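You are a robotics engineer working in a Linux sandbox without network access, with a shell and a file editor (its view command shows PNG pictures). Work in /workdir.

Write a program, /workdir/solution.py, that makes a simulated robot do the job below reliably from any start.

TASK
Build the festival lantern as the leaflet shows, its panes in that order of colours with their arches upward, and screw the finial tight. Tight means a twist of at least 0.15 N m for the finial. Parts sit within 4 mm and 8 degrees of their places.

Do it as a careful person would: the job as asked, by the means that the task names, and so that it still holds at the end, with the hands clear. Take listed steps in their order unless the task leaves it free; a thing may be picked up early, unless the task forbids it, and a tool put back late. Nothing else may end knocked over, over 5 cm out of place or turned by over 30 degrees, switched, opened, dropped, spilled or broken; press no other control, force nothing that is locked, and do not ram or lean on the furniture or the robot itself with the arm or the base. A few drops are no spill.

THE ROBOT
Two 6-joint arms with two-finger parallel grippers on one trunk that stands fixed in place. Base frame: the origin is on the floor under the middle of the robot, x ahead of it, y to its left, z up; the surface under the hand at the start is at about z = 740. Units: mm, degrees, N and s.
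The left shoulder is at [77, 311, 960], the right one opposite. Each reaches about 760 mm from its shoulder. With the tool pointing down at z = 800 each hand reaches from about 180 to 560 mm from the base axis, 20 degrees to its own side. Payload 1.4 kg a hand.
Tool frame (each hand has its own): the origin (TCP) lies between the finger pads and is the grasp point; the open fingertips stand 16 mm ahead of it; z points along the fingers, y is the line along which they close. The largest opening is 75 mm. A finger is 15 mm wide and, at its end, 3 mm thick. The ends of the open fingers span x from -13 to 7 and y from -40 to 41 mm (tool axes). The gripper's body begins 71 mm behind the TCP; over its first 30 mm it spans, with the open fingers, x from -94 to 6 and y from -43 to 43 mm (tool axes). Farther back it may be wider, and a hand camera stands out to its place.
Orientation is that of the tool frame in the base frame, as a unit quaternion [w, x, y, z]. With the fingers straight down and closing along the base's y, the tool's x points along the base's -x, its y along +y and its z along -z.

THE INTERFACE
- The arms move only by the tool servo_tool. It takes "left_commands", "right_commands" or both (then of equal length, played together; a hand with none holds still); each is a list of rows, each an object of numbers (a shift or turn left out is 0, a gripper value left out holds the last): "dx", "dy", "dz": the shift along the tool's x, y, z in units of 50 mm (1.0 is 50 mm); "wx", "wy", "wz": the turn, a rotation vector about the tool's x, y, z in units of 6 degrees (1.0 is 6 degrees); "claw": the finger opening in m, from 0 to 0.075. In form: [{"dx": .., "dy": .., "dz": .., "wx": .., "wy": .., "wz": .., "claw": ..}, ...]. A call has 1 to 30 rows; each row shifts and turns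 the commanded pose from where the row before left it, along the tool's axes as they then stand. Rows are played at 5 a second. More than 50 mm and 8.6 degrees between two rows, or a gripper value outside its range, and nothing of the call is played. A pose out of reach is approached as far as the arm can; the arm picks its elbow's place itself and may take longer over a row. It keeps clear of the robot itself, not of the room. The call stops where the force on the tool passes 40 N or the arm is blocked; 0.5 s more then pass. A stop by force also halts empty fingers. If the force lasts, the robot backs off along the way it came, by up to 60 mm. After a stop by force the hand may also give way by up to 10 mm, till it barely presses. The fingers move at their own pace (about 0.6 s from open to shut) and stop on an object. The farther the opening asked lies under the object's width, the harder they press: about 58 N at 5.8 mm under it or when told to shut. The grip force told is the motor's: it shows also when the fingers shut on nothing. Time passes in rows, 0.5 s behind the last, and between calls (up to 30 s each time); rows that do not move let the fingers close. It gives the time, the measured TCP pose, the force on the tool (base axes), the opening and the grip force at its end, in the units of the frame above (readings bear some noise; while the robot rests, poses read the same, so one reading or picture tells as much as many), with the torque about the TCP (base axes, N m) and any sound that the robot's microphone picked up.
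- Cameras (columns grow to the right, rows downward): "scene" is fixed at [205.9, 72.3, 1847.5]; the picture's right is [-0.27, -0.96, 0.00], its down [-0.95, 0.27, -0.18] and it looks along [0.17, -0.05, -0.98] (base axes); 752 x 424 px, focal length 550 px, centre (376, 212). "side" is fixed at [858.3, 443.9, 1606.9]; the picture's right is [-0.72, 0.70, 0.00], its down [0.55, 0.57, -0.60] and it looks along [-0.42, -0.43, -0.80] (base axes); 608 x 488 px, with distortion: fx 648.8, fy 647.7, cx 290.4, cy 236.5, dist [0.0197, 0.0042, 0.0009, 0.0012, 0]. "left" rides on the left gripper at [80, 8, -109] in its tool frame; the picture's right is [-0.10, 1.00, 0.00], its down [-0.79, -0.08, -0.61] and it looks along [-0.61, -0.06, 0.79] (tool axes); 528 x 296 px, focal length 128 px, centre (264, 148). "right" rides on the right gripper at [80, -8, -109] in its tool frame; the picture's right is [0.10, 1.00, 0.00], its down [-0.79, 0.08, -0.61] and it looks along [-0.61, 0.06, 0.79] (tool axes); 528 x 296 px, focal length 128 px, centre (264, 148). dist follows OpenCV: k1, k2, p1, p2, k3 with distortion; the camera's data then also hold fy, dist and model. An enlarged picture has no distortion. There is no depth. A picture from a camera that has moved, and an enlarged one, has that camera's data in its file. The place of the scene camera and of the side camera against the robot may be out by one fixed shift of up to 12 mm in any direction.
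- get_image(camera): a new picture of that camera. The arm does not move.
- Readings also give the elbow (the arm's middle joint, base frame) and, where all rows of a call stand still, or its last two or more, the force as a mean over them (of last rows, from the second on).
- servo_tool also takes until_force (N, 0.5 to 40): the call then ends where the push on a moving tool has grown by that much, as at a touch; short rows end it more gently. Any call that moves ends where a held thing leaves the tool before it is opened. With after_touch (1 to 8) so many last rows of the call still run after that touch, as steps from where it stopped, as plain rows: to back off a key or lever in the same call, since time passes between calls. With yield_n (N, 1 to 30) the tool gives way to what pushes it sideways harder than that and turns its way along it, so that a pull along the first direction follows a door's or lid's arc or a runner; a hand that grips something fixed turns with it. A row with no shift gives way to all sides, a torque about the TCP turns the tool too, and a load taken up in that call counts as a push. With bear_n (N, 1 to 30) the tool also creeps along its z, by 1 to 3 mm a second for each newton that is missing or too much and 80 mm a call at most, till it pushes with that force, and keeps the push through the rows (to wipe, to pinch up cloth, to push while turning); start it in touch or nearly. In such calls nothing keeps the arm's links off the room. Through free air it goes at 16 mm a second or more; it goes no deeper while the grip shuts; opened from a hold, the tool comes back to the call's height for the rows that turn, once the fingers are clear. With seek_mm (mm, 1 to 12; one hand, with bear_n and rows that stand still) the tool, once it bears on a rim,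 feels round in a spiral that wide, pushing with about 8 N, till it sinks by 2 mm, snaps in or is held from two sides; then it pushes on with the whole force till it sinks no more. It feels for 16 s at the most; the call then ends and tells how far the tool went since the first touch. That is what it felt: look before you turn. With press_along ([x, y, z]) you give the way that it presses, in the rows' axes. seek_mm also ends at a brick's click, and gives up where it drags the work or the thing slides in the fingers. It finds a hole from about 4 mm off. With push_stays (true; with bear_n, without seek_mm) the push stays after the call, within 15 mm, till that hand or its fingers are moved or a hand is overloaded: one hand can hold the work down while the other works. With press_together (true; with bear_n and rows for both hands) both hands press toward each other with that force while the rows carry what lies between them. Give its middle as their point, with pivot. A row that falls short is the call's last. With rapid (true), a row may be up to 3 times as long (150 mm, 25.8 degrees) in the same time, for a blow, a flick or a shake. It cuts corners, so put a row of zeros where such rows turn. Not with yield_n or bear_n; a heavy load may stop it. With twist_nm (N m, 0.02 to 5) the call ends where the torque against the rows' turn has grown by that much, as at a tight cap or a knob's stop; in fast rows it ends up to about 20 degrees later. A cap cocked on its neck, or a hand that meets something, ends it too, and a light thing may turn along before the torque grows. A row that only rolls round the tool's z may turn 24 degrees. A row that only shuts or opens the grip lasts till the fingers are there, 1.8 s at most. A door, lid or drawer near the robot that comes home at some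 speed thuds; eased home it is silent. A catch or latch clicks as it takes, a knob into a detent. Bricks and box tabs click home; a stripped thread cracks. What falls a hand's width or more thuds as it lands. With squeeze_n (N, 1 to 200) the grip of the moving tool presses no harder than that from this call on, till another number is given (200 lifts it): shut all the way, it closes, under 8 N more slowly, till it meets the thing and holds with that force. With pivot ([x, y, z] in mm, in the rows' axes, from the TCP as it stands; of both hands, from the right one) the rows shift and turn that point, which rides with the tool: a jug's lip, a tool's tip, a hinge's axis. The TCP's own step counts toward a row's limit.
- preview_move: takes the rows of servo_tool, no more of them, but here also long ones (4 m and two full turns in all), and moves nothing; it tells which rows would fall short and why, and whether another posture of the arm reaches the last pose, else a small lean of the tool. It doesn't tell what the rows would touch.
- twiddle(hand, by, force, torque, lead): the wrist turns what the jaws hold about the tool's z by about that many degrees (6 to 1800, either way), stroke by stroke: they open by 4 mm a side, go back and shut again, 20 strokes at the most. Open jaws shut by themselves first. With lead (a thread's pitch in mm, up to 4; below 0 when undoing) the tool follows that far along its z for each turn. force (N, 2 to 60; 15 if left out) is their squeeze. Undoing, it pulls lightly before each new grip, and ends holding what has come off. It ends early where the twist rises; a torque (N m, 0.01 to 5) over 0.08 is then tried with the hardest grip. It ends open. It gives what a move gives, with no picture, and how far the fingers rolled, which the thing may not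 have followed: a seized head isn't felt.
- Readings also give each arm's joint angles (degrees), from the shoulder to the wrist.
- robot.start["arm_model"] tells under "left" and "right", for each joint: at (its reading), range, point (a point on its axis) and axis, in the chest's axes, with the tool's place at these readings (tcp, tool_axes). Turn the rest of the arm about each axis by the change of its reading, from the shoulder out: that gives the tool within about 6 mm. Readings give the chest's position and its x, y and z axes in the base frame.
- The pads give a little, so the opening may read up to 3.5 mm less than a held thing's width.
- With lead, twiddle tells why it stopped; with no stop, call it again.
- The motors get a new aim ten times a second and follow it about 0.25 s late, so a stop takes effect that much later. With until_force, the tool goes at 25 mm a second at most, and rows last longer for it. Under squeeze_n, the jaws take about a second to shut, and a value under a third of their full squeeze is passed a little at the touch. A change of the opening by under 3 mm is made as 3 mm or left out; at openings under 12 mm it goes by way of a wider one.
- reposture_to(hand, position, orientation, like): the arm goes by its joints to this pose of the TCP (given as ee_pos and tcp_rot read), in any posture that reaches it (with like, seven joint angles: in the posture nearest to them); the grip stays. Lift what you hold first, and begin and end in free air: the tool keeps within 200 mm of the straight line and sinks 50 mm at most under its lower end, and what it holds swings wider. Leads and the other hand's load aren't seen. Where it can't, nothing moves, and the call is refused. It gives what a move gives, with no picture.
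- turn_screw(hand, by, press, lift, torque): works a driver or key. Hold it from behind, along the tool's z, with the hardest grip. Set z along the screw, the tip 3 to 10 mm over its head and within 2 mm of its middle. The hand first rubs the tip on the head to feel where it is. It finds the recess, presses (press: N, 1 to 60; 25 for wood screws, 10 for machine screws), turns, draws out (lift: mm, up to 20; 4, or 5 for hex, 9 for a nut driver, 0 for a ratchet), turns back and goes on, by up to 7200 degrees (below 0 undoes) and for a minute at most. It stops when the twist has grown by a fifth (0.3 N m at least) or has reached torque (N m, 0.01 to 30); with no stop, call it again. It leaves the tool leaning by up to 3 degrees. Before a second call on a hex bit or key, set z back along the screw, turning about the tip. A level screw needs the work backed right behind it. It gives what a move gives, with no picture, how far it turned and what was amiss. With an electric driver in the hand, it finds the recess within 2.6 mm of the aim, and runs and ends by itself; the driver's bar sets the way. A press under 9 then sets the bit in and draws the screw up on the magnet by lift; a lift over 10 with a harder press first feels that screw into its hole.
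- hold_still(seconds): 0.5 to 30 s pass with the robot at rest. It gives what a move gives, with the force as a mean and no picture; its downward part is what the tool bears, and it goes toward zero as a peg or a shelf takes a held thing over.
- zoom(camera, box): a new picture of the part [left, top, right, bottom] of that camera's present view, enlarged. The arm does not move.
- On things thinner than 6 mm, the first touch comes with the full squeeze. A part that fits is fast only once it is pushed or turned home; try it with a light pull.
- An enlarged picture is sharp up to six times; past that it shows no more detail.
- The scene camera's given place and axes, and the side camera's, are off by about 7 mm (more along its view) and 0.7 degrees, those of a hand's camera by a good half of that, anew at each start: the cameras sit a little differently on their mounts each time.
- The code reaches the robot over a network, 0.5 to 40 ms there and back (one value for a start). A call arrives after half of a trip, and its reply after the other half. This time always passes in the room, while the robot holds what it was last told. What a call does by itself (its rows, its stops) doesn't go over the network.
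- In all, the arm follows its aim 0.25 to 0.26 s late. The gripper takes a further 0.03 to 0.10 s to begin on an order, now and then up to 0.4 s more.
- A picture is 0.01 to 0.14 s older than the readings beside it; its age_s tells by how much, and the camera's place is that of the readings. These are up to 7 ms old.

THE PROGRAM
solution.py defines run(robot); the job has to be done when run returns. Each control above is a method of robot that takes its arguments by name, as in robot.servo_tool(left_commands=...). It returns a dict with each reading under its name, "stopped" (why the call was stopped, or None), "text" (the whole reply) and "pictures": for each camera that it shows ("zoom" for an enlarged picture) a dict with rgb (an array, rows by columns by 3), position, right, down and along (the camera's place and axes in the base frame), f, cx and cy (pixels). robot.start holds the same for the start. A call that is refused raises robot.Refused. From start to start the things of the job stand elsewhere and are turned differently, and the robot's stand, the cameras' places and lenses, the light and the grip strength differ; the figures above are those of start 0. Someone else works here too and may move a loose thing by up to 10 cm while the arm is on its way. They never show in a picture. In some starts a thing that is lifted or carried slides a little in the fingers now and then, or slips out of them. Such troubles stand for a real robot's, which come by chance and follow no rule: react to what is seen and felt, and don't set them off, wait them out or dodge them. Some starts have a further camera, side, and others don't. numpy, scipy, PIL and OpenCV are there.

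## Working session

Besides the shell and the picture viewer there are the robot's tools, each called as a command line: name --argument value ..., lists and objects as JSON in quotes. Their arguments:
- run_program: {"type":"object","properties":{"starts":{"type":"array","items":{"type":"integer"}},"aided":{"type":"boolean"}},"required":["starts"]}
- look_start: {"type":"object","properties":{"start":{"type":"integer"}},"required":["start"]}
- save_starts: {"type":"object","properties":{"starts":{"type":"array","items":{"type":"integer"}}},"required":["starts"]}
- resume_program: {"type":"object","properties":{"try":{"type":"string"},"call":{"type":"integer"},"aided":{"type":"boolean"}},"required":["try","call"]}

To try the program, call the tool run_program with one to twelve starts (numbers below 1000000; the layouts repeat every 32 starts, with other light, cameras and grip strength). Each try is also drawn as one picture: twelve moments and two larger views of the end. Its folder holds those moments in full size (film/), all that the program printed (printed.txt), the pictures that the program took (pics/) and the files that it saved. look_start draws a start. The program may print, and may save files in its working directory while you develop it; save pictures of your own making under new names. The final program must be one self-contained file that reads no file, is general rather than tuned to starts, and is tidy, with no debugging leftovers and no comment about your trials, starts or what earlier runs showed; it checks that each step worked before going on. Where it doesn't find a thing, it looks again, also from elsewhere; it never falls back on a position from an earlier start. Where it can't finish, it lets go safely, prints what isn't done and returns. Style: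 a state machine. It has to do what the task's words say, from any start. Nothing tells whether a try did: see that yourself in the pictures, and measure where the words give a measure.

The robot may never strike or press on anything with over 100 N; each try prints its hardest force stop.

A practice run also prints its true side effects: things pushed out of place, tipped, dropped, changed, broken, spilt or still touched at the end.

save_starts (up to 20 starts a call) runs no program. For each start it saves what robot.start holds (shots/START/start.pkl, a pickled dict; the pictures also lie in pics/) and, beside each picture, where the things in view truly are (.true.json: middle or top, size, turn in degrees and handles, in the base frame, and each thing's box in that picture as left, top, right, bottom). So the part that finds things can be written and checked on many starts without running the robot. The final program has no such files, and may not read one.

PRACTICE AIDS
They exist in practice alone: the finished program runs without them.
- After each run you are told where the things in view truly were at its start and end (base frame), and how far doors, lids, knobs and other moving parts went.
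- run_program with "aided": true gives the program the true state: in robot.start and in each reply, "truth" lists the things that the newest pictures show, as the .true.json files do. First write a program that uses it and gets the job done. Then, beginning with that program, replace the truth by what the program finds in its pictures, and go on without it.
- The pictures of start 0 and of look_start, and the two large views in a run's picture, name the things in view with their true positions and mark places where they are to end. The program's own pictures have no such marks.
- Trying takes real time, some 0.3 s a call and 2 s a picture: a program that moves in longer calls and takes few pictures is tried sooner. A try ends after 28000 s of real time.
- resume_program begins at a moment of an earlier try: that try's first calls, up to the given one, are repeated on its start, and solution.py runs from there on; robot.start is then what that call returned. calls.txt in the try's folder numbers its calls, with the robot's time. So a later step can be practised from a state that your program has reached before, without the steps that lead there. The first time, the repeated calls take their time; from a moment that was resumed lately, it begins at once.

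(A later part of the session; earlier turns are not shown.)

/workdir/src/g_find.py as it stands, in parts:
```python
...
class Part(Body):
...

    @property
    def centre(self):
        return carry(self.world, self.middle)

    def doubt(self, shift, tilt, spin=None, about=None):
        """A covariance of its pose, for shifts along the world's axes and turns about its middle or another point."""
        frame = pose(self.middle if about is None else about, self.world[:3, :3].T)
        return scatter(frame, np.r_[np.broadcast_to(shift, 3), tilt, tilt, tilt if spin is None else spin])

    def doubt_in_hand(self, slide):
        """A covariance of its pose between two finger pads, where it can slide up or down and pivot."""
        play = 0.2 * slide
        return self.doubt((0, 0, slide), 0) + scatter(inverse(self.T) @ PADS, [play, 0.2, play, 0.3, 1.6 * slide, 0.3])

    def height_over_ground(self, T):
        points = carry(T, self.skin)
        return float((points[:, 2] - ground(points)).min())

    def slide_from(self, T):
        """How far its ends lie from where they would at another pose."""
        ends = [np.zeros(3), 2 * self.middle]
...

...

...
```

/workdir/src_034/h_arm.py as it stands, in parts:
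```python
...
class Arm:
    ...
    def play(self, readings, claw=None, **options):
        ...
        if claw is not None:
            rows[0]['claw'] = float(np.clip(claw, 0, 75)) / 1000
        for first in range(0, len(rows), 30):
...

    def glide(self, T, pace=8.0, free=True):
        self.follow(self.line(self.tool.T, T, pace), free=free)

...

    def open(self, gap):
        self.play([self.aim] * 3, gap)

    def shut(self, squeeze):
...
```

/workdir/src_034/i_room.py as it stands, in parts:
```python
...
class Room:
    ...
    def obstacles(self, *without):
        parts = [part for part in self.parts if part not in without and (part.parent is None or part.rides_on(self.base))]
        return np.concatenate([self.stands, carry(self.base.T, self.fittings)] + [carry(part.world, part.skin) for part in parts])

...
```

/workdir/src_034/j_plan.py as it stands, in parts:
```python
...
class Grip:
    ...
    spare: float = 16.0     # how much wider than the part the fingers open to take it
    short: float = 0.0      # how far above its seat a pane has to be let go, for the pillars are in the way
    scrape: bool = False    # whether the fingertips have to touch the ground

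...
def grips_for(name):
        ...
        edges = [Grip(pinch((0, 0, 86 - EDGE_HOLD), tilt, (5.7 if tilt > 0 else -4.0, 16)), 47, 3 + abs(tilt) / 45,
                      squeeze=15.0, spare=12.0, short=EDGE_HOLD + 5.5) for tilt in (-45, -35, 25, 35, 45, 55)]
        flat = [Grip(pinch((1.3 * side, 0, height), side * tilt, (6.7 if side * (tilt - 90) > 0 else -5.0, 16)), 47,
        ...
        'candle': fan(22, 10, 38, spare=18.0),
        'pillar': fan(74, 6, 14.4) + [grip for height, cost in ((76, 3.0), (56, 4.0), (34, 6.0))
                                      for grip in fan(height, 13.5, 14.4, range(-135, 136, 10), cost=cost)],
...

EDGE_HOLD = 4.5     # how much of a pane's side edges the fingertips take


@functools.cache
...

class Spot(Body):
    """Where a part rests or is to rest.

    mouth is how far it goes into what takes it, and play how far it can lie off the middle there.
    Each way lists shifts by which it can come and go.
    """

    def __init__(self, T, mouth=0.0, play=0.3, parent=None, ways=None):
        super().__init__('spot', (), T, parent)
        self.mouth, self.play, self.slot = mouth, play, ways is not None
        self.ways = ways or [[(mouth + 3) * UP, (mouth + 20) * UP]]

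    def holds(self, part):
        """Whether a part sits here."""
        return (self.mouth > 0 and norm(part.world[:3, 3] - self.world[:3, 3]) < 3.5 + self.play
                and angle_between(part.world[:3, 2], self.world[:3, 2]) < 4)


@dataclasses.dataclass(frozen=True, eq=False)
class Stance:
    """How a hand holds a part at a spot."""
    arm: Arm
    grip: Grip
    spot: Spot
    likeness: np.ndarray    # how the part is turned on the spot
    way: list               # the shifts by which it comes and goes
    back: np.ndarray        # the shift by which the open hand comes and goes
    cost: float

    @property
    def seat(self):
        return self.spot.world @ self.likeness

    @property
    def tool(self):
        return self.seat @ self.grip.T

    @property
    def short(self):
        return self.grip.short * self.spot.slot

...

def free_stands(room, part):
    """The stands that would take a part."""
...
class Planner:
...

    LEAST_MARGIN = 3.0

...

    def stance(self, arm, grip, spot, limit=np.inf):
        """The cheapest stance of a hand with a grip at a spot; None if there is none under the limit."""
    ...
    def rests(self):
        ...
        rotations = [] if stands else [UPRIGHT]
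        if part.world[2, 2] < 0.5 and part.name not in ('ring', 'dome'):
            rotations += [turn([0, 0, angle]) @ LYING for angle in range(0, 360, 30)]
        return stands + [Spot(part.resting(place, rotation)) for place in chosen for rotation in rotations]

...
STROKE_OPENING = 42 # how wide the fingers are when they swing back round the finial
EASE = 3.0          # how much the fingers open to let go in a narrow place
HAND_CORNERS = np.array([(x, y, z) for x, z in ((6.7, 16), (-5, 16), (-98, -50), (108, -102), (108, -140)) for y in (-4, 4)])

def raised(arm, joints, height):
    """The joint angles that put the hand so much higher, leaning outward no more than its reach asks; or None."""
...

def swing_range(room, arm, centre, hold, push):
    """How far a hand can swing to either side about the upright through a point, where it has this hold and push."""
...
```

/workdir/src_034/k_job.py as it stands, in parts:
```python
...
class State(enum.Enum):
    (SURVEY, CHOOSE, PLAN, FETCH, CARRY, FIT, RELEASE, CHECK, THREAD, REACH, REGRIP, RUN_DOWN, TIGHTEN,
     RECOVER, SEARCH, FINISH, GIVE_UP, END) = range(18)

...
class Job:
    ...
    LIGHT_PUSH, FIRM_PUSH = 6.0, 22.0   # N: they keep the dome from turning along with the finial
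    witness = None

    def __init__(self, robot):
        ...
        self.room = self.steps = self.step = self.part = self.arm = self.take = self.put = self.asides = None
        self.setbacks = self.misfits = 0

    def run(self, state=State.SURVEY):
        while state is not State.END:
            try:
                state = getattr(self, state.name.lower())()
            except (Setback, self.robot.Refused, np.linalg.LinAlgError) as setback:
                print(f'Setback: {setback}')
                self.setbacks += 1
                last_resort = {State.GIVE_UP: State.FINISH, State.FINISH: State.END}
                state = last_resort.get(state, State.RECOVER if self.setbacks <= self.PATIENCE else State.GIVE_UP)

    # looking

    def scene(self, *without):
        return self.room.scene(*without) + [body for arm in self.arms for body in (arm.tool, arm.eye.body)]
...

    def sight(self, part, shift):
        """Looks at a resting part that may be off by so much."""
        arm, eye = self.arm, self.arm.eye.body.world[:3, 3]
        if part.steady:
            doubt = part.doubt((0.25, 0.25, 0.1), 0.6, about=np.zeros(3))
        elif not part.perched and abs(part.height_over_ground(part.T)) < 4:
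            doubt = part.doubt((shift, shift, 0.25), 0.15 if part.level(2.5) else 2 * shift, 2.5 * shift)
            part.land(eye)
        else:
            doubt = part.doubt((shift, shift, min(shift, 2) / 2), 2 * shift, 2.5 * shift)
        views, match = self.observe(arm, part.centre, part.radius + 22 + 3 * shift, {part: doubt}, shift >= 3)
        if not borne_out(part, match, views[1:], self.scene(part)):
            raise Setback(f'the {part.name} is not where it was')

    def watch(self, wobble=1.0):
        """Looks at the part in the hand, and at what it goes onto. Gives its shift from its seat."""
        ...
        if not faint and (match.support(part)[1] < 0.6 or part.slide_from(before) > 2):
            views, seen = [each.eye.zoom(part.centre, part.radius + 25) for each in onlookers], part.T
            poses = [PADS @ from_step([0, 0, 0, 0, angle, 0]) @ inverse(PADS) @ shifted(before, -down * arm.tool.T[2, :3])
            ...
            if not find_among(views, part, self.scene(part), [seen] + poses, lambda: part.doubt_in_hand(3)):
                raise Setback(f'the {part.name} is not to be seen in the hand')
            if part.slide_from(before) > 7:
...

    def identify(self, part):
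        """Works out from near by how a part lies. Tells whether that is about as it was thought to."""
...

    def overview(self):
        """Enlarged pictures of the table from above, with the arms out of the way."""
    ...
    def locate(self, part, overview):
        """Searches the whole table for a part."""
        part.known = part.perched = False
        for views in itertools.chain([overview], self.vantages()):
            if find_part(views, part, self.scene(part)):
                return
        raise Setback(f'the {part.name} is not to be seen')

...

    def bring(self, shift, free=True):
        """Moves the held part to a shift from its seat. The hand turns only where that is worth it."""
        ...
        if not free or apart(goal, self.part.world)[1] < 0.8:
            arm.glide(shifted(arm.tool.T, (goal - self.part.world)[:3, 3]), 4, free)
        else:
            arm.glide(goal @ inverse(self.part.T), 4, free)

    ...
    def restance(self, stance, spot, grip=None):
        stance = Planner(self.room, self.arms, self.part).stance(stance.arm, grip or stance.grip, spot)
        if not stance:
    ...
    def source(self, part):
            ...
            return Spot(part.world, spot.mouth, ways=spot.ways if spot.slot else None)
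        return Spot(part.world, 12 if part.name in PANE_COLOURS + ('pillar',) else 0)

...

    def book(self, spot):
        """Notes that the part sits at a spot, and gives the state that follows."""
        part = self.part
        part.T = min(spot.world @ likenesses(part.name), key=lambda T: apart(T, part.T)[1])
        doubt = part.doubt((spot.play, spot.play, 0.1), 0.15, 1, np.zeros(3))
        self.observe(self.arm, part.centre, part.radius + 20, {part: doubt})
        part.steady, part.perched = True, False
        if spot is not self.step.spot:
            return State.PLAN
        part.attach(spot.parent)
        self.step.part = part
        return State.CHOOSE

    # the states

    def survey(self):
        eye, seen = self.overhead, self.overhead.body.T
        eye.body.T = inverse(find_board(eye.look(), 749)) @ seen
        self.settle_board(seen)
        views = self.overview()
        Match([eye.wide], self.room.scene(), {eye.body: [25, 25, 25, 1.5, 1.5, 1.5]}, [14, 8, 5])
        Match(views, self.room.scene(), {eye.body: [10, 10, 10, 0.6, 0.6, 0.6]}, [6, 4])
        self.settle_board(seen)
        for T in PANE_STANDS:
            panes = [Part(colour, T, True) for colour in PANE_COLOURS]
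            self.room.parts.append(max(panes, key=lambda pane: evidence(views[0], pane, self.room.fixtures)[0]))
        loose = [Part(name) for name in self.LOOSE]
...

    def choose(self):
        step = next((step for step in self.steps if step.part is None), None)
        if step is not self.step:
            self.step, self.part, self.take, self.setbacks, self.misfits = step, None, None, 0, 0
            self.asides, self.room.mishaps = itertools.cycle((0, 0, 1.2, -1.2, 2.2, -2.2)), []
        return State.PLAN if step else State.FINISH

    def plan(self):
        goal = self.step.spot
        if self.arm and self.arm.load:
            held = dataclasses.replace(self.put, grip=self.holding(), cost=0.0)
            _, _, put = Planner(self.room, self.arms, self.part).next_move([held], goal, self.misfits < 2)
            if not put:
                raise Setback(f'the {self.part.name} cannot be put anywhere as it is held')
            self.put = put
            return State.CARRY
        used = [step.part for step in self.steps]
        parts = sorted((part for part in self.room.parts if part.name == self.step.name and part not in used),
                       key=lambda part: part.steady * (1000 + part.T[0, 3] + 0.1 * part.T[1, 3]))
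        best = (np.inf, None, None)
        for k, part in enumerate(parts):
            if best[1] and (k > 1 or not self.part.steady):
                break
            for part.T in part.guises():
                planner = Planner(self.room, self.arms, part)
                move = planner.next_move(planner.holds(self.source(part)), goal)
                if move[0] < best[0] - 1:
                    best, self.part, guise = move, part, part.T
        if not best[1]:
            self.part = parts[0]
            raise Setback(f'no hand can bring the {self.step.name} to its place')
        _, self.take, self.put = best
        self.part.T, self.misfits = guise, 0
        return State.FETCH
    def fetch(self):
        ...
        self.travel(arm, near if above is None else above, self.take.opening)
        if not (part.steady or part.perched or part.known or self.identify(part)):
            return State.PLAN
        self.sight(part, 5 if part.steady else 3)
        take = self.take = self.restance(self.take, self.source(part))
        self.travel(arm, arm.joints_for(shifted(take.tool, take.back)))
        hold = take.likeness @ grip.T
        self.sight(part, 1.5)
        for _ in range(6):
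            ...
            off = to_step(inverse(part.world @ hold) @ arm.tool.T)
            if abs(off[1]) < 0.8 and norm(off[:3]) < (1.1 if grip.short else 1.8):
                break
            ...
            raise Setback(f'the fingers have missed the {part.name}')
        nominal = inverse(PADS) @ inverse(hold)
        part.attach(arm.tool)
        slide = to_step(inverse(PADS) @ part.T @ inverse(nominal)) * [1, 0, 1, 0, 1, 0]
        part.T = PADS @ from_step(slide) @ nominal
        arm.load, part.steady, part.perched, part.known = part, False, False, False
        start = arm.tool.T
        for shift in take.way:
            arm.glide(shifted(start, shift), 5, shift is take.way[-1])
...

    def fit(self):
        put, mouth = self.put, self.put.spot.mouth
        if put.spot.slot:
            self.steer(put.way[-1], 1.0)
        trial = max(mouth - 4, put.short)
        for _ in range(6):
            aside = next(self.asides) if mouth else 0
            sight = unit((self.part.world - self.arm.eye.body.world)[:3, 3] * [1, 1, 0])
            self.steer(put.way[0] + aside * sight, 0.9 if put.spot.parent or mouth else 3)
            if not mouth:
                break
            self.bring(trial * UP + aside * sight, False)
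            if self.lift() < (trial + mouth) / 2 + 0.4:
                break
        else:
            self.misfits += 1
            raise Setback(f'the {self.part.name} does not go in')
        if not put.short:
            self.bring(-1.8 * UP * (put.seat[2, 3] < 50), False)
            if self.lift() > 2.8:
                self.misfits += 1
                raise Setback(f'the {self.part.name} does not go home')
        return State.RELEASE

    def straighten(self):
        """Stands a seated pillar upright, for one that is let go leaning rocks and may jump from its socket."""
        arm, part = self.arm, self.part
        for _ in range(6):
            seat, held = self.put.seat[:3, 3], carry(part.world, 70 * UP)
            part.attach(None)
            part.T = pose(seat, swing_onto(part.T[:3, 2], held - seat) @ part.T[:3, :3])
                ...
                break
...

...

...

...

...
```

View /workdir/v/a.png

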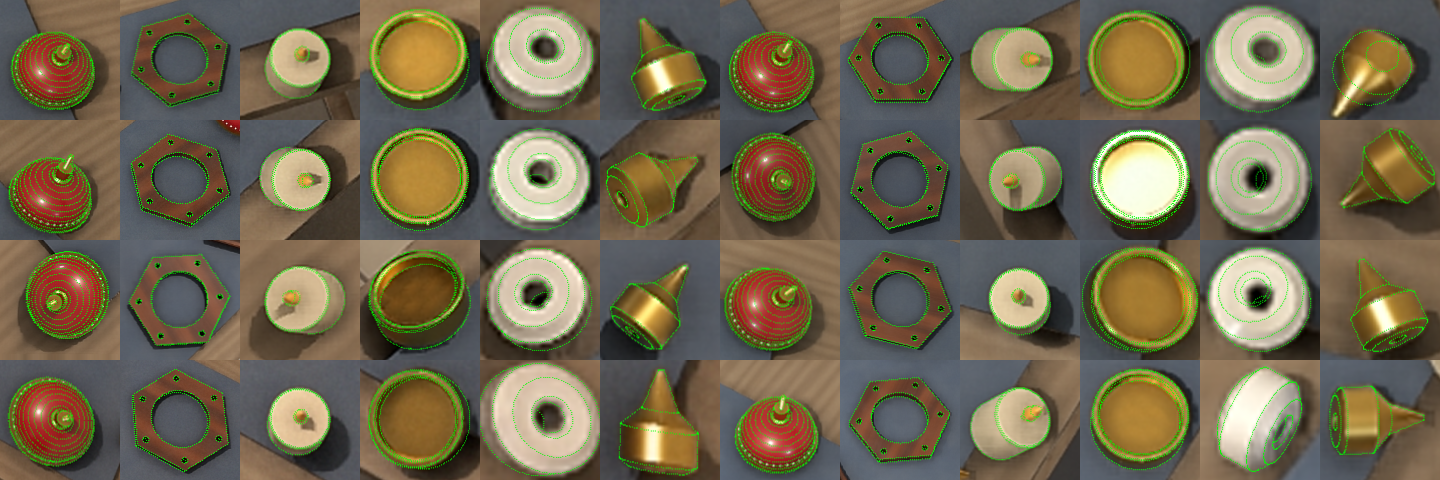

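```bash
cd /workdir && python3 - <<'E'
from ed import *
# ---- arm
sub('h_arm.py',"            rows[0]['claw'] =","            rows[max(len(rows) - 6, 0)]['claw'] =")
sub('h_arm.py',"""    def glide(self, T, pace=8.0, free=True):
        self.follow(self.line(self.tool.T, T, pace), free=free)""","""    def glide(self, T, pace=8.0, free=True, push=0.0):
        self.follow(self.line(self.tool.T, T, pace), free=free, push=push)""")
sub('h_arm.py',"""    def open(self, gap):
""","""    def open(self, gap):
        self.push = 0.0
""")
# ---- room
sub('i_room.py',"[carry(part.world, part.skin) for part in parts])","[carry(part.world, part.berth) for part in parts])")
sub('g_find.py',"    def doubt(self, shift",'''    @property
    def berth(self):
        """What a hand keeps clear of: its skin, but more round a pillar in the lantern, which jumps out at a touch."""
        return self.skin + 1.5 * unit(self.skin * [1, 1, 0]) * (self.name == 'pillar' and self.parent is not None)

    def doubt(self, shift''')
# ---- planner
sub('j_plan.py',"    short: float = 0.0      # how far above its seat a pane has to be let go, for the pillars are in the way\n","    edgewise: bool = False  # whether it takes a pane by the top of its side edges\n")
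sub('j_plan.py',"short=EDGE_HOLD + 5.5)","edgewise=True)")
sub('j_plan.py',"""EDGE_HOLD = 4.5     # how much of a pane's side edges the fingertips take
""","""EDGE_HOLD = 4.5     # how much of a pane's side edges the fingertips take
LEANING = pose(9 * UP, turn([0, -10, 0]))   # how a pane that is held so is let go in its slot, clear of the pillars
""")
sub('j_plan.py',"    def holds(self, part):",'''    def offset(self, grip):
        """Where a part in this grip is let go, from where it is to rest."""
        return LEANING if grip.edgewise and self.slot and self.parent else np.eye(4)

    def holds(self, part):''')
cut('j_plan.py',"    @property\n    def seat(self):","def free_stands",'''    @property
    def seat(self):
        return self.spot.world @ self.spot.offset(self.grip) @ self.likeness

    @property
    def tool(self):
        return self.seat @ self.grip.T

    @property
    def short(self):
        """How far the part is left to drop."""
        return self.spot.offset(self.grip)[2, 3]

    @property
    def opening(self):
        """How wide the fingers open there."""
        return min(75.0, self.grip.width + (EASE if self.short else self.grip.spare))


''')
cut('j_plan.py',"    LEAST_MARGIN = 3.0","    def stance(self",'''    def __init__(self, room, arms, part, lenient=False):
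        """A lenient planner uses up the reserve that a strict one leaves for how things truly turn out."""
        self.room, self.arms, self.part = room, arms, part
        self.least_margin, self.least_room = (1.5, -0.7) if lenient else (3.5, 0.5)
        self.obstacles = room.obstacles(part)

    def reachable(self, arm, grip, spot):
        """The stances that the joints allow, with the cost of their postures; the cheapest first."""
        turns, offset = likenesses(self.part.name), spot.offset(grip)
        tools = spot.world @ offset @ turns @ grip.T
        tips = carry_each(tools, HAND_CORNERS)
        above = (tips[..., 2] - ground(tips)).min(1) > self.least_room - 0.2
        turns, tools = turns[above], tools[above]
        if not len(turns):
            return []
        backs = 32 * unit(UP - tools[:, :3, 2])
        found = []
        for way in spot.ways:
            way = [shift - offset[:3, 3] for shift in way]
            poses = np.repeat(tools[None], len(way) + 2, 0)
            poses[1, :, :3, 3] += backs
            poses[2:, :, :3, 3] += np.array(way)[:, None]
            joints = arm.joints_for(poses)
            margin = arm.margin(joints).min(0)
            cost = 30 / np.maximum(margin, 1) + ((joints[0, :, 4] - 90) / 45) ** 2 + (joints[0, :, 5] / 90) ** 2
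            cost += 4 * offset[2, 3]
            for T in self.room.mishaps:
                cost += 7 * ((np.abs(tools[:, :3, 3] - T[:3, 3]).max(1) < 45) & ((tools[:, :3, :3] * T[:3, :3]).sum((1, 2)) > 2.93))
            found += [(Stance(arm, grip, spot, turns[i], way, backs[i], cost[i]), joints[:, i])
                      for i in np.flatnonzero(margin > self.least_margin)]
        return sorted(found, key=lambda each: each[0].cost)

    def crowding(self, stance, joints):
        """The cost of how near to other things a stance brings the hand."""
        shut, wide = round(stance.grip.width), round(stance.opening)
        checks = [(joints[0], wide), (joints[0], shut), (joints[1], wide)] + [(posture, shut) for posture in joints[2:]]
        least = Room.FAR
        for posture, gap in checks:
            below, around = self.room.clearance(stance.arm, posture, [Bulk.of_hand(gap)], self.obstacles)
            least = min(least, around)
            if min(below + 0.2, least) < self.least_room:
                return np.inf
        return 60 / (least + 1.5) - 60 / (Room.FAR + 1.5)

''')
sub('j_plan.py',"def swing_range(",'''def viewpoints(room, arm, part):
    """Joint angles for up to two looks at a resting part, from sides that differ."""
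    target, scene = part.centre, room.scene(part)
    marks = target + np.array([polar(0.6 * part.radius, angle) for angle in range(0, 360, 45)] + [np.zeros(3)])
    home = heading(carry(arm.foot, arm.linkage.root) - target)
    options = []
    for aside, (rise, tilt), far in itertools.product(range(-75, 76, 25), ((70, 5), (55, 15), (55, 30), (42, 30), (42, 45)),
                                                      (0, 60, 140)):
        direction = polar(math.cos(math.radians(rise)), home + aside, math.sin(math.radians(rise)))
        eye = target + (160 + part.radius + far) * direction
        rotation = turn([0, 0, home + aside + 180]) @ DOWN @ turn([0, -tilt, 0])
        joints = arm.joints_for(pose(eye - rotation @ arm.eye.body.T[:3, 3], rotation))
        if arm.margin(joints) > 6:
            clear = cast(scene, eye, unit(marks - eye))[0] > np.linalg.norm(marks - eye, axis=1) - 22
            options.append((clear.mean() - far / 400 - abs(abs(aside) - 35) / 300 - abs(rise - 50) / 300, direction, joints))
    bulks, obstacles, chosen = [Bulk.of_hand(75)], room.obstacles(), []
    for _, direction, joints in sorted(options, key=lambda option: -option[0]):
        if (len(chosen) < 2 and all(angle_between(direction, other) > 28 for other, _ in chosen)
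                and min(room.clearance(arm, joints, bulks, obstacles)) > 20):
            chosen.append((direction, joints))
    return [joints for _, joints in chosen]


def swing_range(''')
# ---- job
sub('k_job.py',"(SURVEY, CHOOSE, PLAN,","(SURVEY, CHOOSE, EXAMINE, PLAN,")
sub('k_job.py',"END) = range(18)","END) = range(19)")
cut('k_job.py',"    witness = None\n","    def run(",'''    SEAT_PUSH = 3.5     # N: it keeps a pillar down in its socket while the fingers let go

    def __init__(self, robot):
        self.robot = robot
        self.arms = [Arm(robot, side) for side in ('left', 'right')]
        self.overhead = Eye(robot, 'scene')
        self.room = self.steps = self.step = self.part = None
        self.arm = self.witness = None          # the arm that works, and the other one if it looks on
        self.take = self.put = self.asides = None
        self.doubtful, self.ruled_out = [], []  # parts that have to be looked for, and places where one is not
        self.setbacks = self.misfits = 0
        self.hold = self.ends = None            # how the hand holds the finial, and how far it can swing round it
        self.angle, self.trim, self.heights, self.dragged = 0.0, np.zeros(3), [], False

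''')
cut('k_job.py',"    def sight(self, part, shift):","    def watch(self",'''    def sight(self, part, shift):
        """Looks at a resting part that may be off by so much."""
        if part.steady:
            doubt = part.doubt((0.25, 0.25, 0.1), 0.6, about=np.zeros(3))
        elif part.perched:
            doubt = part.doubt((shift, shift, 0.4), 0.6, 1.5)
        else:
            doubt = part.doubt((shift, shift, 0.25), 0.15, 2 * shift)
        views, match = self.observe(self.arm, part.centre, part.radius + 22 + 3 * shift, {part: doubt}, shift >= 3)
        others = self.scene(part)
        if belied(part, views[1], others) if part.steady else not borne_out(part, match, views[1:], others):
            raise Setback(f'the {part.name} is not where it was')

''')
cut('k_job.py',"            views, seen = [each.eye.zoom","                raise Setback(f'the {part.name} is not to be seen in the hand')",'''            views = [each.eye.zoom(part.centre, part.radius + 25) for each in onlookers]
            if not find_in_hand(views, part, self.scene(part), before):
''')
cut('k_job.py',"    def identify(self, part):","    def overview(self):",'''    def take_stock(self, view):
        """Notes the parts that a view does not show where they ought to be."""
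        self.doubtful += [part for part in self.room.parts if part not in self.doubtful and belied(part, view, self.scene(part))]

''')
cut('k_job.py',"        part.known = part.perched = False\n        for views in itertools.chain","        raise Setback(f'the {part.name} is not to be seen')",'''        for views in itertools.chain([overview], self.vantages()):
            if find_part(views, part, self.scene(part), self.ruled_out):
                return
''')
sub('k_job.py',"def bring(self, shift, free=True):","def bring(self, shift, free=True, push=0.0):")
sub('k_job.py',"[:3, 3]), 4, free)\n        else:\n            arm.glide(goal @ inverse(self.part.T), 4, free)","[:3, 3]), 4, free, push)\n        else:\n            arm.glide(goal @ inverse(self.part.T), 4, free, push)")
sub('k_job.py',"stance = Planner(self.room, self.arms, self.part).stance(","stance = Planner(self.room, self.arms, self.part, True).stance(")
cut('k_job.py',"    def book(self, spot):","    # the states",'''    def book(self, spot):
        """Notes that the part sits at a spot."""
        part = self.part
        part.T = min(spot.world @ likenesses(part.name), key=lambda T: apart(T, part.T)[1])
        doubt = part.doubt((spot.play, spot.play, 0.1), 0.15, 1, np.zeros(3))
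        views, _ = self.observe(self.arm, part.centre, part.radius + 20, {part: doubt})
        part.steady, part.known, part.perched = True, True, False
        part.attach(spot.parent)
        for step in self.steps:
            if step.spot is spot:
                step.part = part
        self.take_stock(views[0])

    def unbook(self, part):
        """Notes that it is no longer sure where a part is."""
        part.attach(None)
        part.steady = part.known = False
        for step in self.steps:
            if step.part is part:
                step.part = None

    def open_spots(self, part):
        """The spots in the lantern and the stands that would take a part."""
        return [step.spot for step in self.steps if step.name == part.name and not step.part] + free_stands(self.room, part)

''')
cut('k_job.py',"    def choose(self):","    def plan(self):",'''    def choose(self):
        if self.doubtful:
            self.part = self.doubtful.pop(0)
            return State.EXAMINE
        step = next((step for step in self.steps if step.part is None), None)
        if step is not self.step:
            self.step, self.part, self.take, self.misfits = step, None, None, 0
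            self.asides, self.room.mishaps = itertools.cycle((0, 0, 1.2, -1.2, 2.2, -2.2)), []
            self.setbacks = max(0, self.setbacks - 5)
        return State.PLAN if step else State.FINISH

    def examine(self):
        """Works out from two sides how the part lies."""
        part, views = self.part, []
        self.unbook(part)
        place = part.centre
        arms = sorted(self.arms, key=lambda arm: norm(carry(arm.foot, arm.linkage.root) - place) - 70 * (arm is self.arm))
        arm, posts = max(((arm, viewpoints(self.room, arm, part)) for arm in arms), key=lambda pair: len(pair[1]))
        self.employ(arm)
        for joints in sorted(posts, key=lambda joints: np.abs(joints - arm.joints).max()):
            self.travel(arm, joints)
            views.append(self.observe(arm, place, part.radius + 32, wobble=2)[0][1].kept())
        spots = [spot for spot in self.open_spots(part) if norm(carry(spot.world, part.middle) - place) < 45]
        if not (views and find_near(views, part, self.room.scene(part), [spot.world for spot in spots])):
            self.ruled_out += [place] * self.searched
            return State.SEARCH
        part.known, self.ruled_out, self.searched = True, [], False
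        for spot in spots:
            if spot.holds(part) and part.name != 'finial':
                self.book(spot)
        return State.CHOOSE

''')
sub('k_job.py',"        self.setbacks = self.misfits = 0\n        self.hold","        self.searched = False\n        self.setbacks = self.misfits = 0\n        self.hold")
sub('k_job.py',"Planner(self.room, self.arms, self.part).next_move([held]","Planner(self.room, self.arms, self.part, True).next_move([held]")
sub('k_job.py',"        best = (np.inf, None, None)\n        for k, part in enumerate(parts):","""        if not parts[0].known:
            self.part = parts[0]
            return State.EXAMINE
        best = (np.inf, None, None)
        for k, part in enumerate(part for part in parts if part.known):""")
sub('k_job.py',"key=lambda part: part.steady * (1000","key=lambda part: part.known + part.steady * (1000")
sub('k_job.py',"""        if not (part.steady or part.perched or part.known or self.identify(part)):
            return State.PLAN
""","")
sub('k_job.py',"(1.1 if grip.short else 1.8)","(1.1 if grip.edgewise else 1.8)")
cut('k_job.py',"        nominal = inverse(PADS) @ inverse(hold)","        start = arm.tool.T\n",'''        part.attach(arm.tool)
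        part.T = part.pinched(part.T, inverse(hold))
        arm.load, part.steady, part.perched, part.known = part, False, False, False
''')
cut('k_job.py',"    def fit(self):","    def sway(self):",'''    def fit(self):
        put = self.put
        mouth = put.spot.mouth - put.short
        trial = max(mouth - 4, 0)
        if put.spot.slot:
            self.steer(put.way[-1], 1.0)
        for _ in range(6):
            aside = next(self.asides) if mouth else 0
            sight = unit((self.part.world - self.arm.eye.body.world)[:3, 3] * [1, 1, 0])
            self.steer(put.way[0] + aside * sight, 0.9 if put.spot.parent or mouth else 3)
            if not mouth:
                break
            self.bring(trial * UP + aside * sight, False)
            if self.lift() < (trial + mouth) / 2 + 0.4:
                break
        else:
            self.misfits += 1
            raise Setback(f'the {self.part.name} does not go in')
        if self.part.name == 'pillar' and mouth:
            self.bring(-0.7 * UP, False, self.SEAT_PUSH)
        elif not put.short:
            self.bring(-1.8 * UP * (put.seat[2, 3] < 50), False)
        if mouth and not put.short and self.lift() > 2.8:
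            self.misfits += 1
            raise Setback(f'the {self.part.name} does not go home')
        return State.RELEASE

    def straighten(self):
        """Stands a seated pillar upright, for one that is let go leaning rocks and may jump from its socket."""
        arm, part, seat = self.arm, self.part, self.put.seat[:3, 3]
        for _ in range(5):
            held = carry(part.world, 70 * UP)
            part.attach(None)
            part.T = pose(seat, swing_onto(part.T[:3, 2], held - seat) @ part.T[:3, :3])
            self.observe(arm, part.centre, part.radius + 10, {part: part.doubt((0.25, 0.25, 0.15), 2, 0.1, np.zeros(3))}, wobble=2)
            axis, rotation = part.T[:3, 2], part.T[:3, :3]
            part.attach(arm.tool)
            if angle_between(axis, UP) < 0.8:
                break
            arm.glide(pose(seat - 0.7 * UP, swing_onto(axis, UP) @ rotation) @ inverse(part.T), 4, False, self.SEAT_PUSH)

''')
sub('k_job.py',"        part.T = put.spot.world @ put.likeness\n","        part.T = put.spot.world @ put.likeness\n")
cut('k_job.py',"        if not spot.mouth:\n            self.identify(part)","    def stroke(",'''        if not spot.mouth:
            return State.EXAMINE
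        views, match = self.observe(self.arm, part.centre, part.radius + 20, {part: part.doubt((1, 1, 2), 4)}, wobble=3)
        if not (borne_out(part, match, views[1:], self.scene(part)) and spot.holds(part)):
            part.T = spot.world @ self.put.likeness
            return State.EXAMINE
        self.book(spot)
        return State.CHOOSE

''')
cut('k_job.py',"        if arm.load and not arm.grips(self.put.grip.width):","    def give_up(",'''        if arm.load and not arm.grips(self.put.grip.width):
            arm.load = None
            part.attach(None)
            self.robot.hold_still(seconds=2)
            seats = [each.seat for each in (self.put, self.take) if norm((part.T - each.seat)[:2, 3]) < 12]
            part.T = seats[0] if seats else part.resting(part.centre, part.T[:3, :3])
            return State.EXAMINE if seats else State.SEARCH
        if arm.load:
            off = part.world[:3, 3] - self.put.seat[:3, 3]
            if norm(off[:2]) < 10 and off[2] < self.put.way[-1][2]:
                start = shifted(arm.tool.T, -off[2] * UP)
                for shift in self.put.way:
                    arm.glide(shifted(start, shift), 5, False)
            return State.PLAN
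        return State.EXAMINE

    def search(self):
        """Looks for the part all over the table."""
        self.setbacks += self.searched
        if self.setbacks > self.PATIENCE:
            return State.GIVE_UP
        self.locate(self.part, self.overview())
        self.searched = True
        return State.EXAMINE

''')
E
grep -n "\.short\|identify\|find_among\|evidence(" src/*.py | cut -c1-170; sed -n '/def survey/,/def settle_board/p' src/k_job.py
```

```text
src/g_find.py:154:def evidence(views, part, others, cells=72):
src/g_find.py:174:    good, area = evidence(views, part, others)
src/g_find.py:180:    good, area = evidence([view], part, others, 40)
src/g_find.py:312:        (good, area), edges = evidence(views, part, others, 110), match.support(part, 2.0)[1]
src/g_find.py:362:        good, area = evidence(views, part, others)
src/j_plan.py:113:        return min(75.0, self.grip.width + (EASE if self.short else self.grip.spare))
src/k_job.py:289:            self.room.parts.append(max(panes, key=lambda pane: evidence(views[0], pane, self.room.fixtures)[0]))
src/k_job.py:416:        mouth = put.spot.mouth - put.short
src/k_job.py:434:        elif not put.short:
src/k_job.py:436:        if mouth and not put.short and self.lift() > 2.8:
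    def survey(self):
        eye, seen = self.overhead, self.overhead.body.T
        eye.body.T = inverse(find_board(eye.look(), 749)) @ seen
        self.settle_board(seen)
        views = self.overview()
        Match([eye.wide], self.room.scene(), {eye.body: [25, 25, 25, 1.5, 1.5, 1.5]}, [14, 8, 5])
        Match(views, self.room.scene(), {eye.body: [10, 10, 10, 0.6, 0.6, 0.6]}, [6, 4])
        self.settle_board(seen)
        for T in PANE_STANDS:
            panes = [Part(colour, T, True) for colour in PANE_COLOURS]
            self.room.parts.append(max(panes, key=lambda pane: evidence(views[0], pane, self.room.fixtures)[0]))
        loose = [Part(name) for name in self.LOOSE]
        for part in loose:
            if find_part(views, part, self.scene()):
                self.room.parts.append(part)
        for part in loose:
            if part not in self.room.parts:
                self.locate(part, [])
                self.room.parts.append(part)
        self.steps = leaflet(self.room, carry(self.arms[0].foot, self.arms[0].linkage.root))
        return State.CHOOSE

    def settle_board(self, seen):
```

```bash
cd /workdir && python3 - <<'E'
from ed import *
sub('k_job.py',"evidence(views[0], pane,","evidence(views[:1], pane,")
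sub('k_job.py',"        self.searched = False\n        self.setbacks","        self.setbacks")
sub('k_job.py',"self.doubtful, self.ruled_out = [], []  # parts that have to be looked for, and places where one is not","self.doubtful, self.blanks = [], []     # parts that have to be looked for, and places where one was not found")
cut('k_job.py',"    def run(self","    # looking",'''    def run(self, state=State.SURVEY):
        last_resort = {State.GIVE_UP: State.FINISH, State.FINISH: State.END}
        while state is not State.END:
            if self.setbacks > self.PATIENCE and state not in last_resort:
                state = State.GIVE_UP
            try:
                state = getattr(self, state.name.lower())()
            except (Setback, self.robot.Refused, np.linalg.LinAlgError) as setback:
                print(f'Setback: {setback}')
                self.setbacks += 1
                state = last_resort.get(state, State.RECOVER)

''')
cut('k_job.py',"    def take_stock(self, view):","    def overview(self):",'''    def take_stock(self, view):
        """Notes the parts that a view does not show where they ought to be, as far as a hand can still get at them."""
        roofed = any(step.part for step in self.steps if step.name == 'ring')
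        for part in self.room.parts:
            covered = (roofed and part.parent) or any(other.parent is part for other in self.room.parts)
            if not covered and part not in self.doubtful and belied(part, view, self.scene(part)):
                self.doubtful.append(part)

''')
sub('k_job.py',"""        for views in itertools.chain([overview], self.vantages()):
            if find_part(views, part, self.scene(part), self.ruled_out):
                return
""","""        ruled_out = [a for a, b in itertools.combinations(self.blanks, 2) if norm(a - b) < 15]
        for views in itertools.chain([overview], self.vantages()):
            if find_part(views, part, self.scene(part), ruled_out):
                return
        self.blanks = []
""")
sub('k_job.py',"            self.ruled_out += [place] * self.searched\n","            self.blanks.append(place)\n            self.setbacks += 1\n")
sub('k_job.py',"part.known, self.ruled_out, self.searched = True, [], False","part.known, self.blanks = True, []")
sub('k_job.py',"""        self.setbacks += self.searched
        if self.setbacks > self.PATIENCE:
            return State.GIVE_UP
        self.locate(self.part, self.overview())
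        self.searched = True
""","""        self.locate(self.part, self.overview())
""")
sub('k_job.py',"""        if not spot.mouth:
            return State.EXAMINE
        views, match""","""        self.setbacks += 0.5 * (spot is not self.step.spot)
        if not spot.mouth:
            return State.EXAMINE
        views, match""")
sub('k_job.py',"""            part.T = spot.world @ self.put.likeness
            return State.EXAMINE
""","""            part.T = spot.world
            raise Setback(f'the {part.name} does not sit in its place')
""")
sub('k_job.py',"part.T = put.spot.world @ put.likeness\n","part.T = put.spot.nearest(part)\n")
sub('k_job.py',"part.T = min(spot.world @ likenesses(part.name), key=lambda T: apart(T, part.T)[1])","part.T = spot.nearest(part)")
sub('k_job.py',"        hold = take.likeness @ grip.T\n","        hold = take.offset @ grip.T\n")
sub('k_job.py',"""        part.attach(arm.tool)
        part.T = part.pinched(part.T, inverse(hold))
""","""        part.T = part.T @ take.offset
        part.attach(arm.tool)
        part.T = part.pinched(part.T, inverse(grip.T))
""")
sub('k_job.py',"        return Spot(part.world, 12 if part.name in PANE_COLOURS + ('pillar',) else 0)",
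"        standing = part.name in PANE_COLOURS + ('pillar',) and part.world[2, 2] > 0.9\n        return Spot(part.world, 12 * standing, swivels=part.name == 'pillar' and abs(part.world[2, 2]) < 0.5)")
sub('j_plan.py',"- abs(rise - 50) / 300, direction","- abs(rise - 50) / 300 + 0.15 * RANDOM.random(), direction")
cut('j_plan.py',"class Spot(Body):","def free_stands",'''class Spot(Body):
    """Where a part rests or is to rest.

    mouth is how far it goes into what takes it, and play how far it can lie off the middle there.
    Each way lists shifts by which it can come and go. swivels tells that closing fingers can turn it to suit them.
    """

    def __init__(self, T, mouth=0.0, play=0.3, parent=None, ways=None, swivels=False):
        super().__init__('spot', (), T, parent)
        self.mouth, self.play, self.slot, self.swivels = mouth, play, ways is not None, swivels
        self.ways = ways or [[(mouth + 3) * UP, (mouth + 20) * UP]]

    def manners(self, grip):
        """The manners to take or leave a part here in a grip: (its offset while held, the fingers' opening, a cost)."""
        if grip.edgewise and self.slot and self.parent:
            return [(LEANING, grip.width + 3, 36)]
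        manners = [(np.eye(4), grip.width + grip.spare, 0)] + [(np.eye(4), grip.width + 8, 8)] * (not self.mouth)
        pad = pose(carry(grip.T, PADS[:3, 3]), self.world[:3, :3].T)
        for skew in (-46, -23, 23, 46) * self.swivels:
            span = (grip.width + 22 * abs(math.sin(math.radians(skew)))) / math.cos(math.radians(skew))
            manners.append((pad @ spun(skew) @ inverse(pad), span + 10, 6 + abs(skew) / 4))
        return manners

    def nearest(self, part):
        """The pose in which a part sits here that is nearest to the one it has."""
        return min(self.world @ likenesses(part.name), key=lambda T: apart(T, part.world)[1])

    def holds(self, part):
        """Whether a part sits here."""
        return (self.mouth > 0 and norm(part.world[:3, 3] - self.world[:3, 3]) < 3.5 + self.play
                and angle_between(part.world[:3, 2], self.world[:3, 2]) < 4)


@dataclasses.dataclass(frozen=True, eq=False)
class Stance:
    """How a hand holds a part at a spot."""
    arm: Arm
    grip: Grip
    spot: Spot
    offset: np.ndarray      # the part's pose in the spot's frame
    opening: float          # how wide the fingers open there
    way: list               # the shifts by which it comes and goes
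    back: np.ndarray        # the shift by which the open hand comes and goes
    cost: float

    @property
    def seat(self):
        return self.spot.world @ self.offset

    @property
    def tool(self):
        return self.seat @ self.grip.T

    @property
    def short(self):
        """How far the part is left to drop."""
        return self.offset[2, 3] * self.spot.slot


''')
cut('j_plan.py',"    def reachable(self","    def crowding(",'''    def reachable(self, arm, grip, spot):
        """The stances that the ground and the joints allow, with the cost of their postures; the cheapest first."""
        found = []
        for (offset, opening, extra), way in itertools.product(spot.manners(grip), spot.ways):
            offsets = offset @ likenesses(self.part.name)
            corners = carry_each(spot.world @ offsets @ grip.T, hand_corners(opening))
            offsets = offsets[(corners[..., 2] - ground(corners)).min(1) > self.least_room - 0.2]
            if not len(offsets):
                continue
            tools = spot.world @ offsets @ grip.T
            way, backs = [shift - offset[2, 3] * spot.slot * UP for shift in way], 32 * unit(UP - tools[:, :3, 2])
            poses = np.repeat(tools[None], len(way) + 2, 0)
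            poses[1, :, :3, 3] += backs
            poses[2:, :, :3, 3] += np.array(way)[:, None]
            joints = arm.joints_for(poses)
            margin = arm.margin(joints).min(0)
            cost = extra + 30 / np.maximum(margin, 1) + ((joints[0, :, 4] - 90) / 45) ** 2 + (joints[0, :, 5] / 90) ** 2
            for T in self.room.mishaps:
                cost += 7 * ((np.abs(tools[:, :3, 3] - T[:3, 3]).max(1) < 45) & ((tools[:, :3, :3] * T[:3, :3]).sum((1, 2)) > 2.93))
            found += [(Stance(arm, grip, spot, offsets[i], opening, way, backs[i], cost[i]), joints[:, i])
                      for i in np.flatnonzero(margin > self.least_margin)]
        return sorted(found, key=lambda each: each[0].cost)

''')
cut('j_plan.py',"EASE = 3.0","def raised(",'''

def hand_corners(opening):
    """The corners of a hand that meet the ground first, in the tool's frame."""
    corners = (6.7, opening / 2 + 2.7, 16), (-5, opening / 2 + 2.7, 16), (-98, opening / 2 + 27, -50), (108, 25, -102), (108, 25, -140)
    return np.array([(x, side * y, z) for x, y, z in corners for side in (1, -1)])


''')
cut('j_plan.py',"        'pillar': fan(74","        'ring':","""        'pillar': fan(74, 6, 14.4) + [grip for height, width, cost in ((76, 14.4, 3), (56, 14.4, 4), (34, 14.4, 6), (20, 14.4, 10),
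                                                                       (97, 7.8, 16), (5, 9, 18))
                                      for grip in fan(height, 13.5, width, range(-140, 141, 14), cost=cost)],
""")
sub('j_plan.py',"""        if part.world[2, 2] < 0.5 and part.name not in ('ring', 'dome'):
            rotations += [turn([0, 0, angle]) @ LYING for angle in range(0, 360, 30)]""","""        if part.world[2, 2] < 0.5 and part.name not in ('ring', 'dome'):
            sides = [LYING] + [LYING @ turn([0, 0, 90])] * (part.name in PANE_COLOURS and abs(part.world[2, 0]) < 0.85)
            rotations += [turn([0, 0, angle]) @ side for side in sides for angle in range(0, 360, 30)]""")
E
cat > t_drop.py <<'E'
from dev import *
from t_plan import world,desc
S=pickle.load(open('s006.pkl','rb')); KIND=sys.argv[1]
def source(part): return Spot(part.world,0,swivels=part.name=='pillar')
def one(seed):
    rng=np.random.default_rng(seed); n=[32,33,34,35,38,39,40,41][seed%8]; o=ORIGIN[n%32]
    room,arms=world(o,[x for x in S[n][2]],S[n][3]); steps=leaflet(room,carry(arms[0].foot,arms[0].linkage.root)); k=rng.integers(6)+(2 if KIND=='pillar' else 8); done=[]
    for st in steps[:k+1]:
        p=sorted([p for p in room.parts if p.name==st.name and p not in done],key=lambda p:p.T[0,3]+.1*p.T[1,3])[0]; src=p.T[:3,3].copy(); p.T=st.spot.world; p.attach(st.spot.parent); done.append(p)
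    p.attach(None); goal=st.spot; obs=room.obstacles(p)
    while 1:
        c=src+(goal.world[:3,3]-src)*rng.uniform(0,.7)+rng.normal(0,60 if KIND=='pillar' else 35,3); p.T=p.resting(c,turn([0,0,rng.uniform(0,360)])@LYING); sk=carry(p.T,p.skin[::3])
        if ground(sk).max()<10 and np.linalg.norm(sk[:,None]-obs[np.abs(obs-p.centre).max(1)<75],axis=2).min(initial=9)>2 and c[0]>-215: break
    c=p.centre; t=time.time(); out=f'{seed} o{o} k{k} c{c[:2].round()} h{heading(p.T[:3,2]):.0f}:'; res='NONE'
    for leg in range(4):
        pl=Planner(room,arms,p); hs=pl.holds(source(p) if abs(p.T[2,2])<.5 else Spot(p.T,12)); cost,take,put=pl.next_move(hs,goal)
        if not take: out+=f' holds {len(hs)}'; break
        out+=f' | {cost:.0f} {take.arm.side[0]} w{take.grip.width} op{take.opening:.0f} t{angle_between(take.tool[:3,2],-UP):.0f} -> {"GOAL" if put.spot is goal else "stand" if put.spot.mouth else "rest"}'; p.T=put.seat
        if put.spot.mouth: res='OK'; break
    return res+' '+out+f' {time.time()-t:.0f}s'
if __name__=='__main__':
    from multiprocessing import Pool
    R=Pool(2).map(one,range(int(sys.argv[2]),int(sys.argv[3])),1); print('\n'.join(R)); print(sum(r[:2]=='OK' for r in R),len(R))
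E
python3 - <<'E'
import sys; sys.path.insert(0,'/workdir')
from ed import *
sub('./t_plan.py',"q2=s.arm.joints_for(shifted(T,s.short*UP)); c=pl.room.clearance(s.arm,q2,[Bulk.of_hand(round(s.opening if not s.short else s.grip.width))","q2=q; c=pl.room.clearance(s.arm,q2,[Bulk.of_hand(round(s.opening))")
sub('./t_plan.py',"p.T=goal.world; done.append(p)","p.T=goal.world; p.attach(goal.parent); done.append(p)")
E
export OMP_NUM_THREADS=1 OPENBLAS_NUM_THREADS=1; time python3 t_drop.py pillar 0 40 2>&1 | tail -42 | cut -c1-170
```

```text
OK 0 o(465, -30) k7 c[-34. 124.] h10: | 26 l w7.8 op24 t12 -> GOAL 2s
OK 1 o(465, 20) k4 c[-19. 115.] h42: | 39 r w14.4 op30 t22 -> rest | 7 r w14.4 op30 t34 -> GOAL 8s
NONE 2 o(465, -80) k7 c[63. 72.] h-39: holds 4 22s
NONE 3 o(565, 70) k6 c[57. 81.] h156: holds 0 0s
OK 4 o(515, 20) k6 c[132. 156.] h135: | 43 l w14.4 op54 t42 -> GOAL 5s
OK 5 o(515, -80) k6 c[-34.  86.] h-160: | 19 r w14.4 op22 t48 -> GOAL 1s
OK 6 o(465, -80) k4 c[-158.  110.] h119: | 10 r w14.4 op30 t20 -> GOAL 2s
OK 7 o(415, -30) k7 c[130. 170.] h107: | 18 l w14.4 op30 t29 -> GOAL 1s
OK 8 o(465, -30) k6 c[ 88. 178.] h87: | 45 l w14.4 op30 t20 -> rest | 7 r w14.4 op30 t34 -> GOAL 8s
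OK 9 o(465, 20) k4 c[77. 90.] h101: | 37 l w14.4 op30 t12 -> rest | 7 r w14.4 op30 t34 -> GOAL 7s
NONE 10 o(465, -80) k6 c[ 77. 135.] h-63: holds 7 21s
OK 11 o(565, 70) k2 c[-54.  79.] h-147: | 25 l w14.4 op22 t34 -> GOAL 1s
OK 12 o(515, 20) k5 c[-119.   84.] h1: | 23 l w14.4 op35 t20 -> GOAL 2s
OK 13 o(515, -80) k7 c[ 43. 104.] h-19: | 58 l w14.4 op35 t36 -> rest | 9 r w14.4 op30 t20 -> GOAL 8s
OK 14 o(465, -80) k2 c[-155.  -75.] h-163: | 29 r w14.4 op54 t34 -> GOAL 3s
OK 15 o(415, -30) k7 c[-97.  48.] h53: | 11 l w14.4 op30 t20 -> GOAL 2s
OK 16 o(465, -30) k5 c[ -6. 113.] h-16: | 39 l w14.4 op30 t36 -> rest | 10 r w14.4 op30 t20 -> GOAL 9s
OK 17 o(465, 20) k6 c[111. 115.] h59: | 40 l w14.4 op30 t12 -> rest | 7 r w14.4 op30 t34 -> GOAL 8s
OK 18 o(465, -80) k7 c[ 98. 133.] h45: | 31 l w14.4 op54 t48 -> GOAL 1s
OK 19 o(565, 70) k5 c[-50.  84.] h46: | 30 l w14.4 op54 t20 -> GOAL 1s
OK 20 o(515, 20) k7 c[-11. 129.] h-130: | 22 l w14.4 op22 t22 -> GOAL 1s
OK 21 o(515, -80) k3 c[-165.  188.] h-7: | 29 l w14.4 op54 t20 -> GOAL 3s
OK 22 o(465, -80) k6 c[178. 196.] h-73: | 60 l w9 op17 t24 -> rest | 9 r w14.4 op30 t20 -> GOAL 8s
OK 23 o(415, -30) k2 c[-91.  86.] h-10: | 30 r w14.4 op35 t20 -> GOAL 3s
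OK 24 o(465, -30) k4 c[-71. 102.] h-155: | 9 l w14.4 op30 t34 -> GOAL 2s
OK 25 o(465, 20) k5 c[-122.   60.] h68: | 10 l w14.4 op30 t20 -> GOAL 2s
OK 26 o(465, -80) k7 c[106. 182.] h93: | 17 l w14.4 op30 t34 -> GOAL 1s
OK 27 o(565, 70) k2 c[-32. 118.] h145: | 45 l w14.4 op30 t12 -> rest | 8 l w14.4 op30 t34 -> GOAL 4s
OK 28 o(515, 20) k5 c[-116.   82.] h119: | 11 l w14.4 op30 t48 -> GOAL 2s
OK 29 o(515, -80) k7 c[ 18. 188.] h-76: | 41 l w14.4 op54 t34 -> GOAL 7s
OK 30 o(465, -80) k2 c[-127.   64.] h94: | 21 r w14.4 op35 t20 -> GOAL 3s
OK 31 o(415, -30) k5 c[-83.  79.] h37: | 17 l w14.4 op30 t20 -> GOAL 2s
OK 32 o(465, -30) k7 c[  6. 172.] h-10: | 37 l w14.4 op30 t36 -> rest | 9 r w14.4 op30 t20 -> GOAL 10s
OK 33 o(465, 20) k7 c[ 30. 222.] h87: | 43 l w14.4 op30 t12 -> rest | 9 r w14.4 op30 t20 -> GOAL 11s
OK 34 o(465, -80) k2 c[150.  65.] h-76: | 55 r w7.8 op16 t21 -> GOAL 3s
NONE 35 o(565, 70) k2 c[133.  23.] h11: holds 0 0s
OK 36 o(515, 20) k4 c[-18. 100.] h-176: | 27 l w14.4 op30 t48 -> stand 4s
OK 37 o(515, -80) k2 c[-106.  102.] h162: | 10 r w14.4 op30 t34 -> GOAL 2s
OK 38 o(465, -80) k3 c[-37. 162.] h14: | 46 l w14.4 op30 t36 -> rest | 9 r w14.4 op30 t20 -> GOAL 7s
OK 39 o(415, -30) k7 c[153. 146.] h-85: | 41 l w14.4 op54 t20 -> GOAL 8s
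36 40
real	1m41.643s
user	3m15.893s
sys	0m0.547s
```

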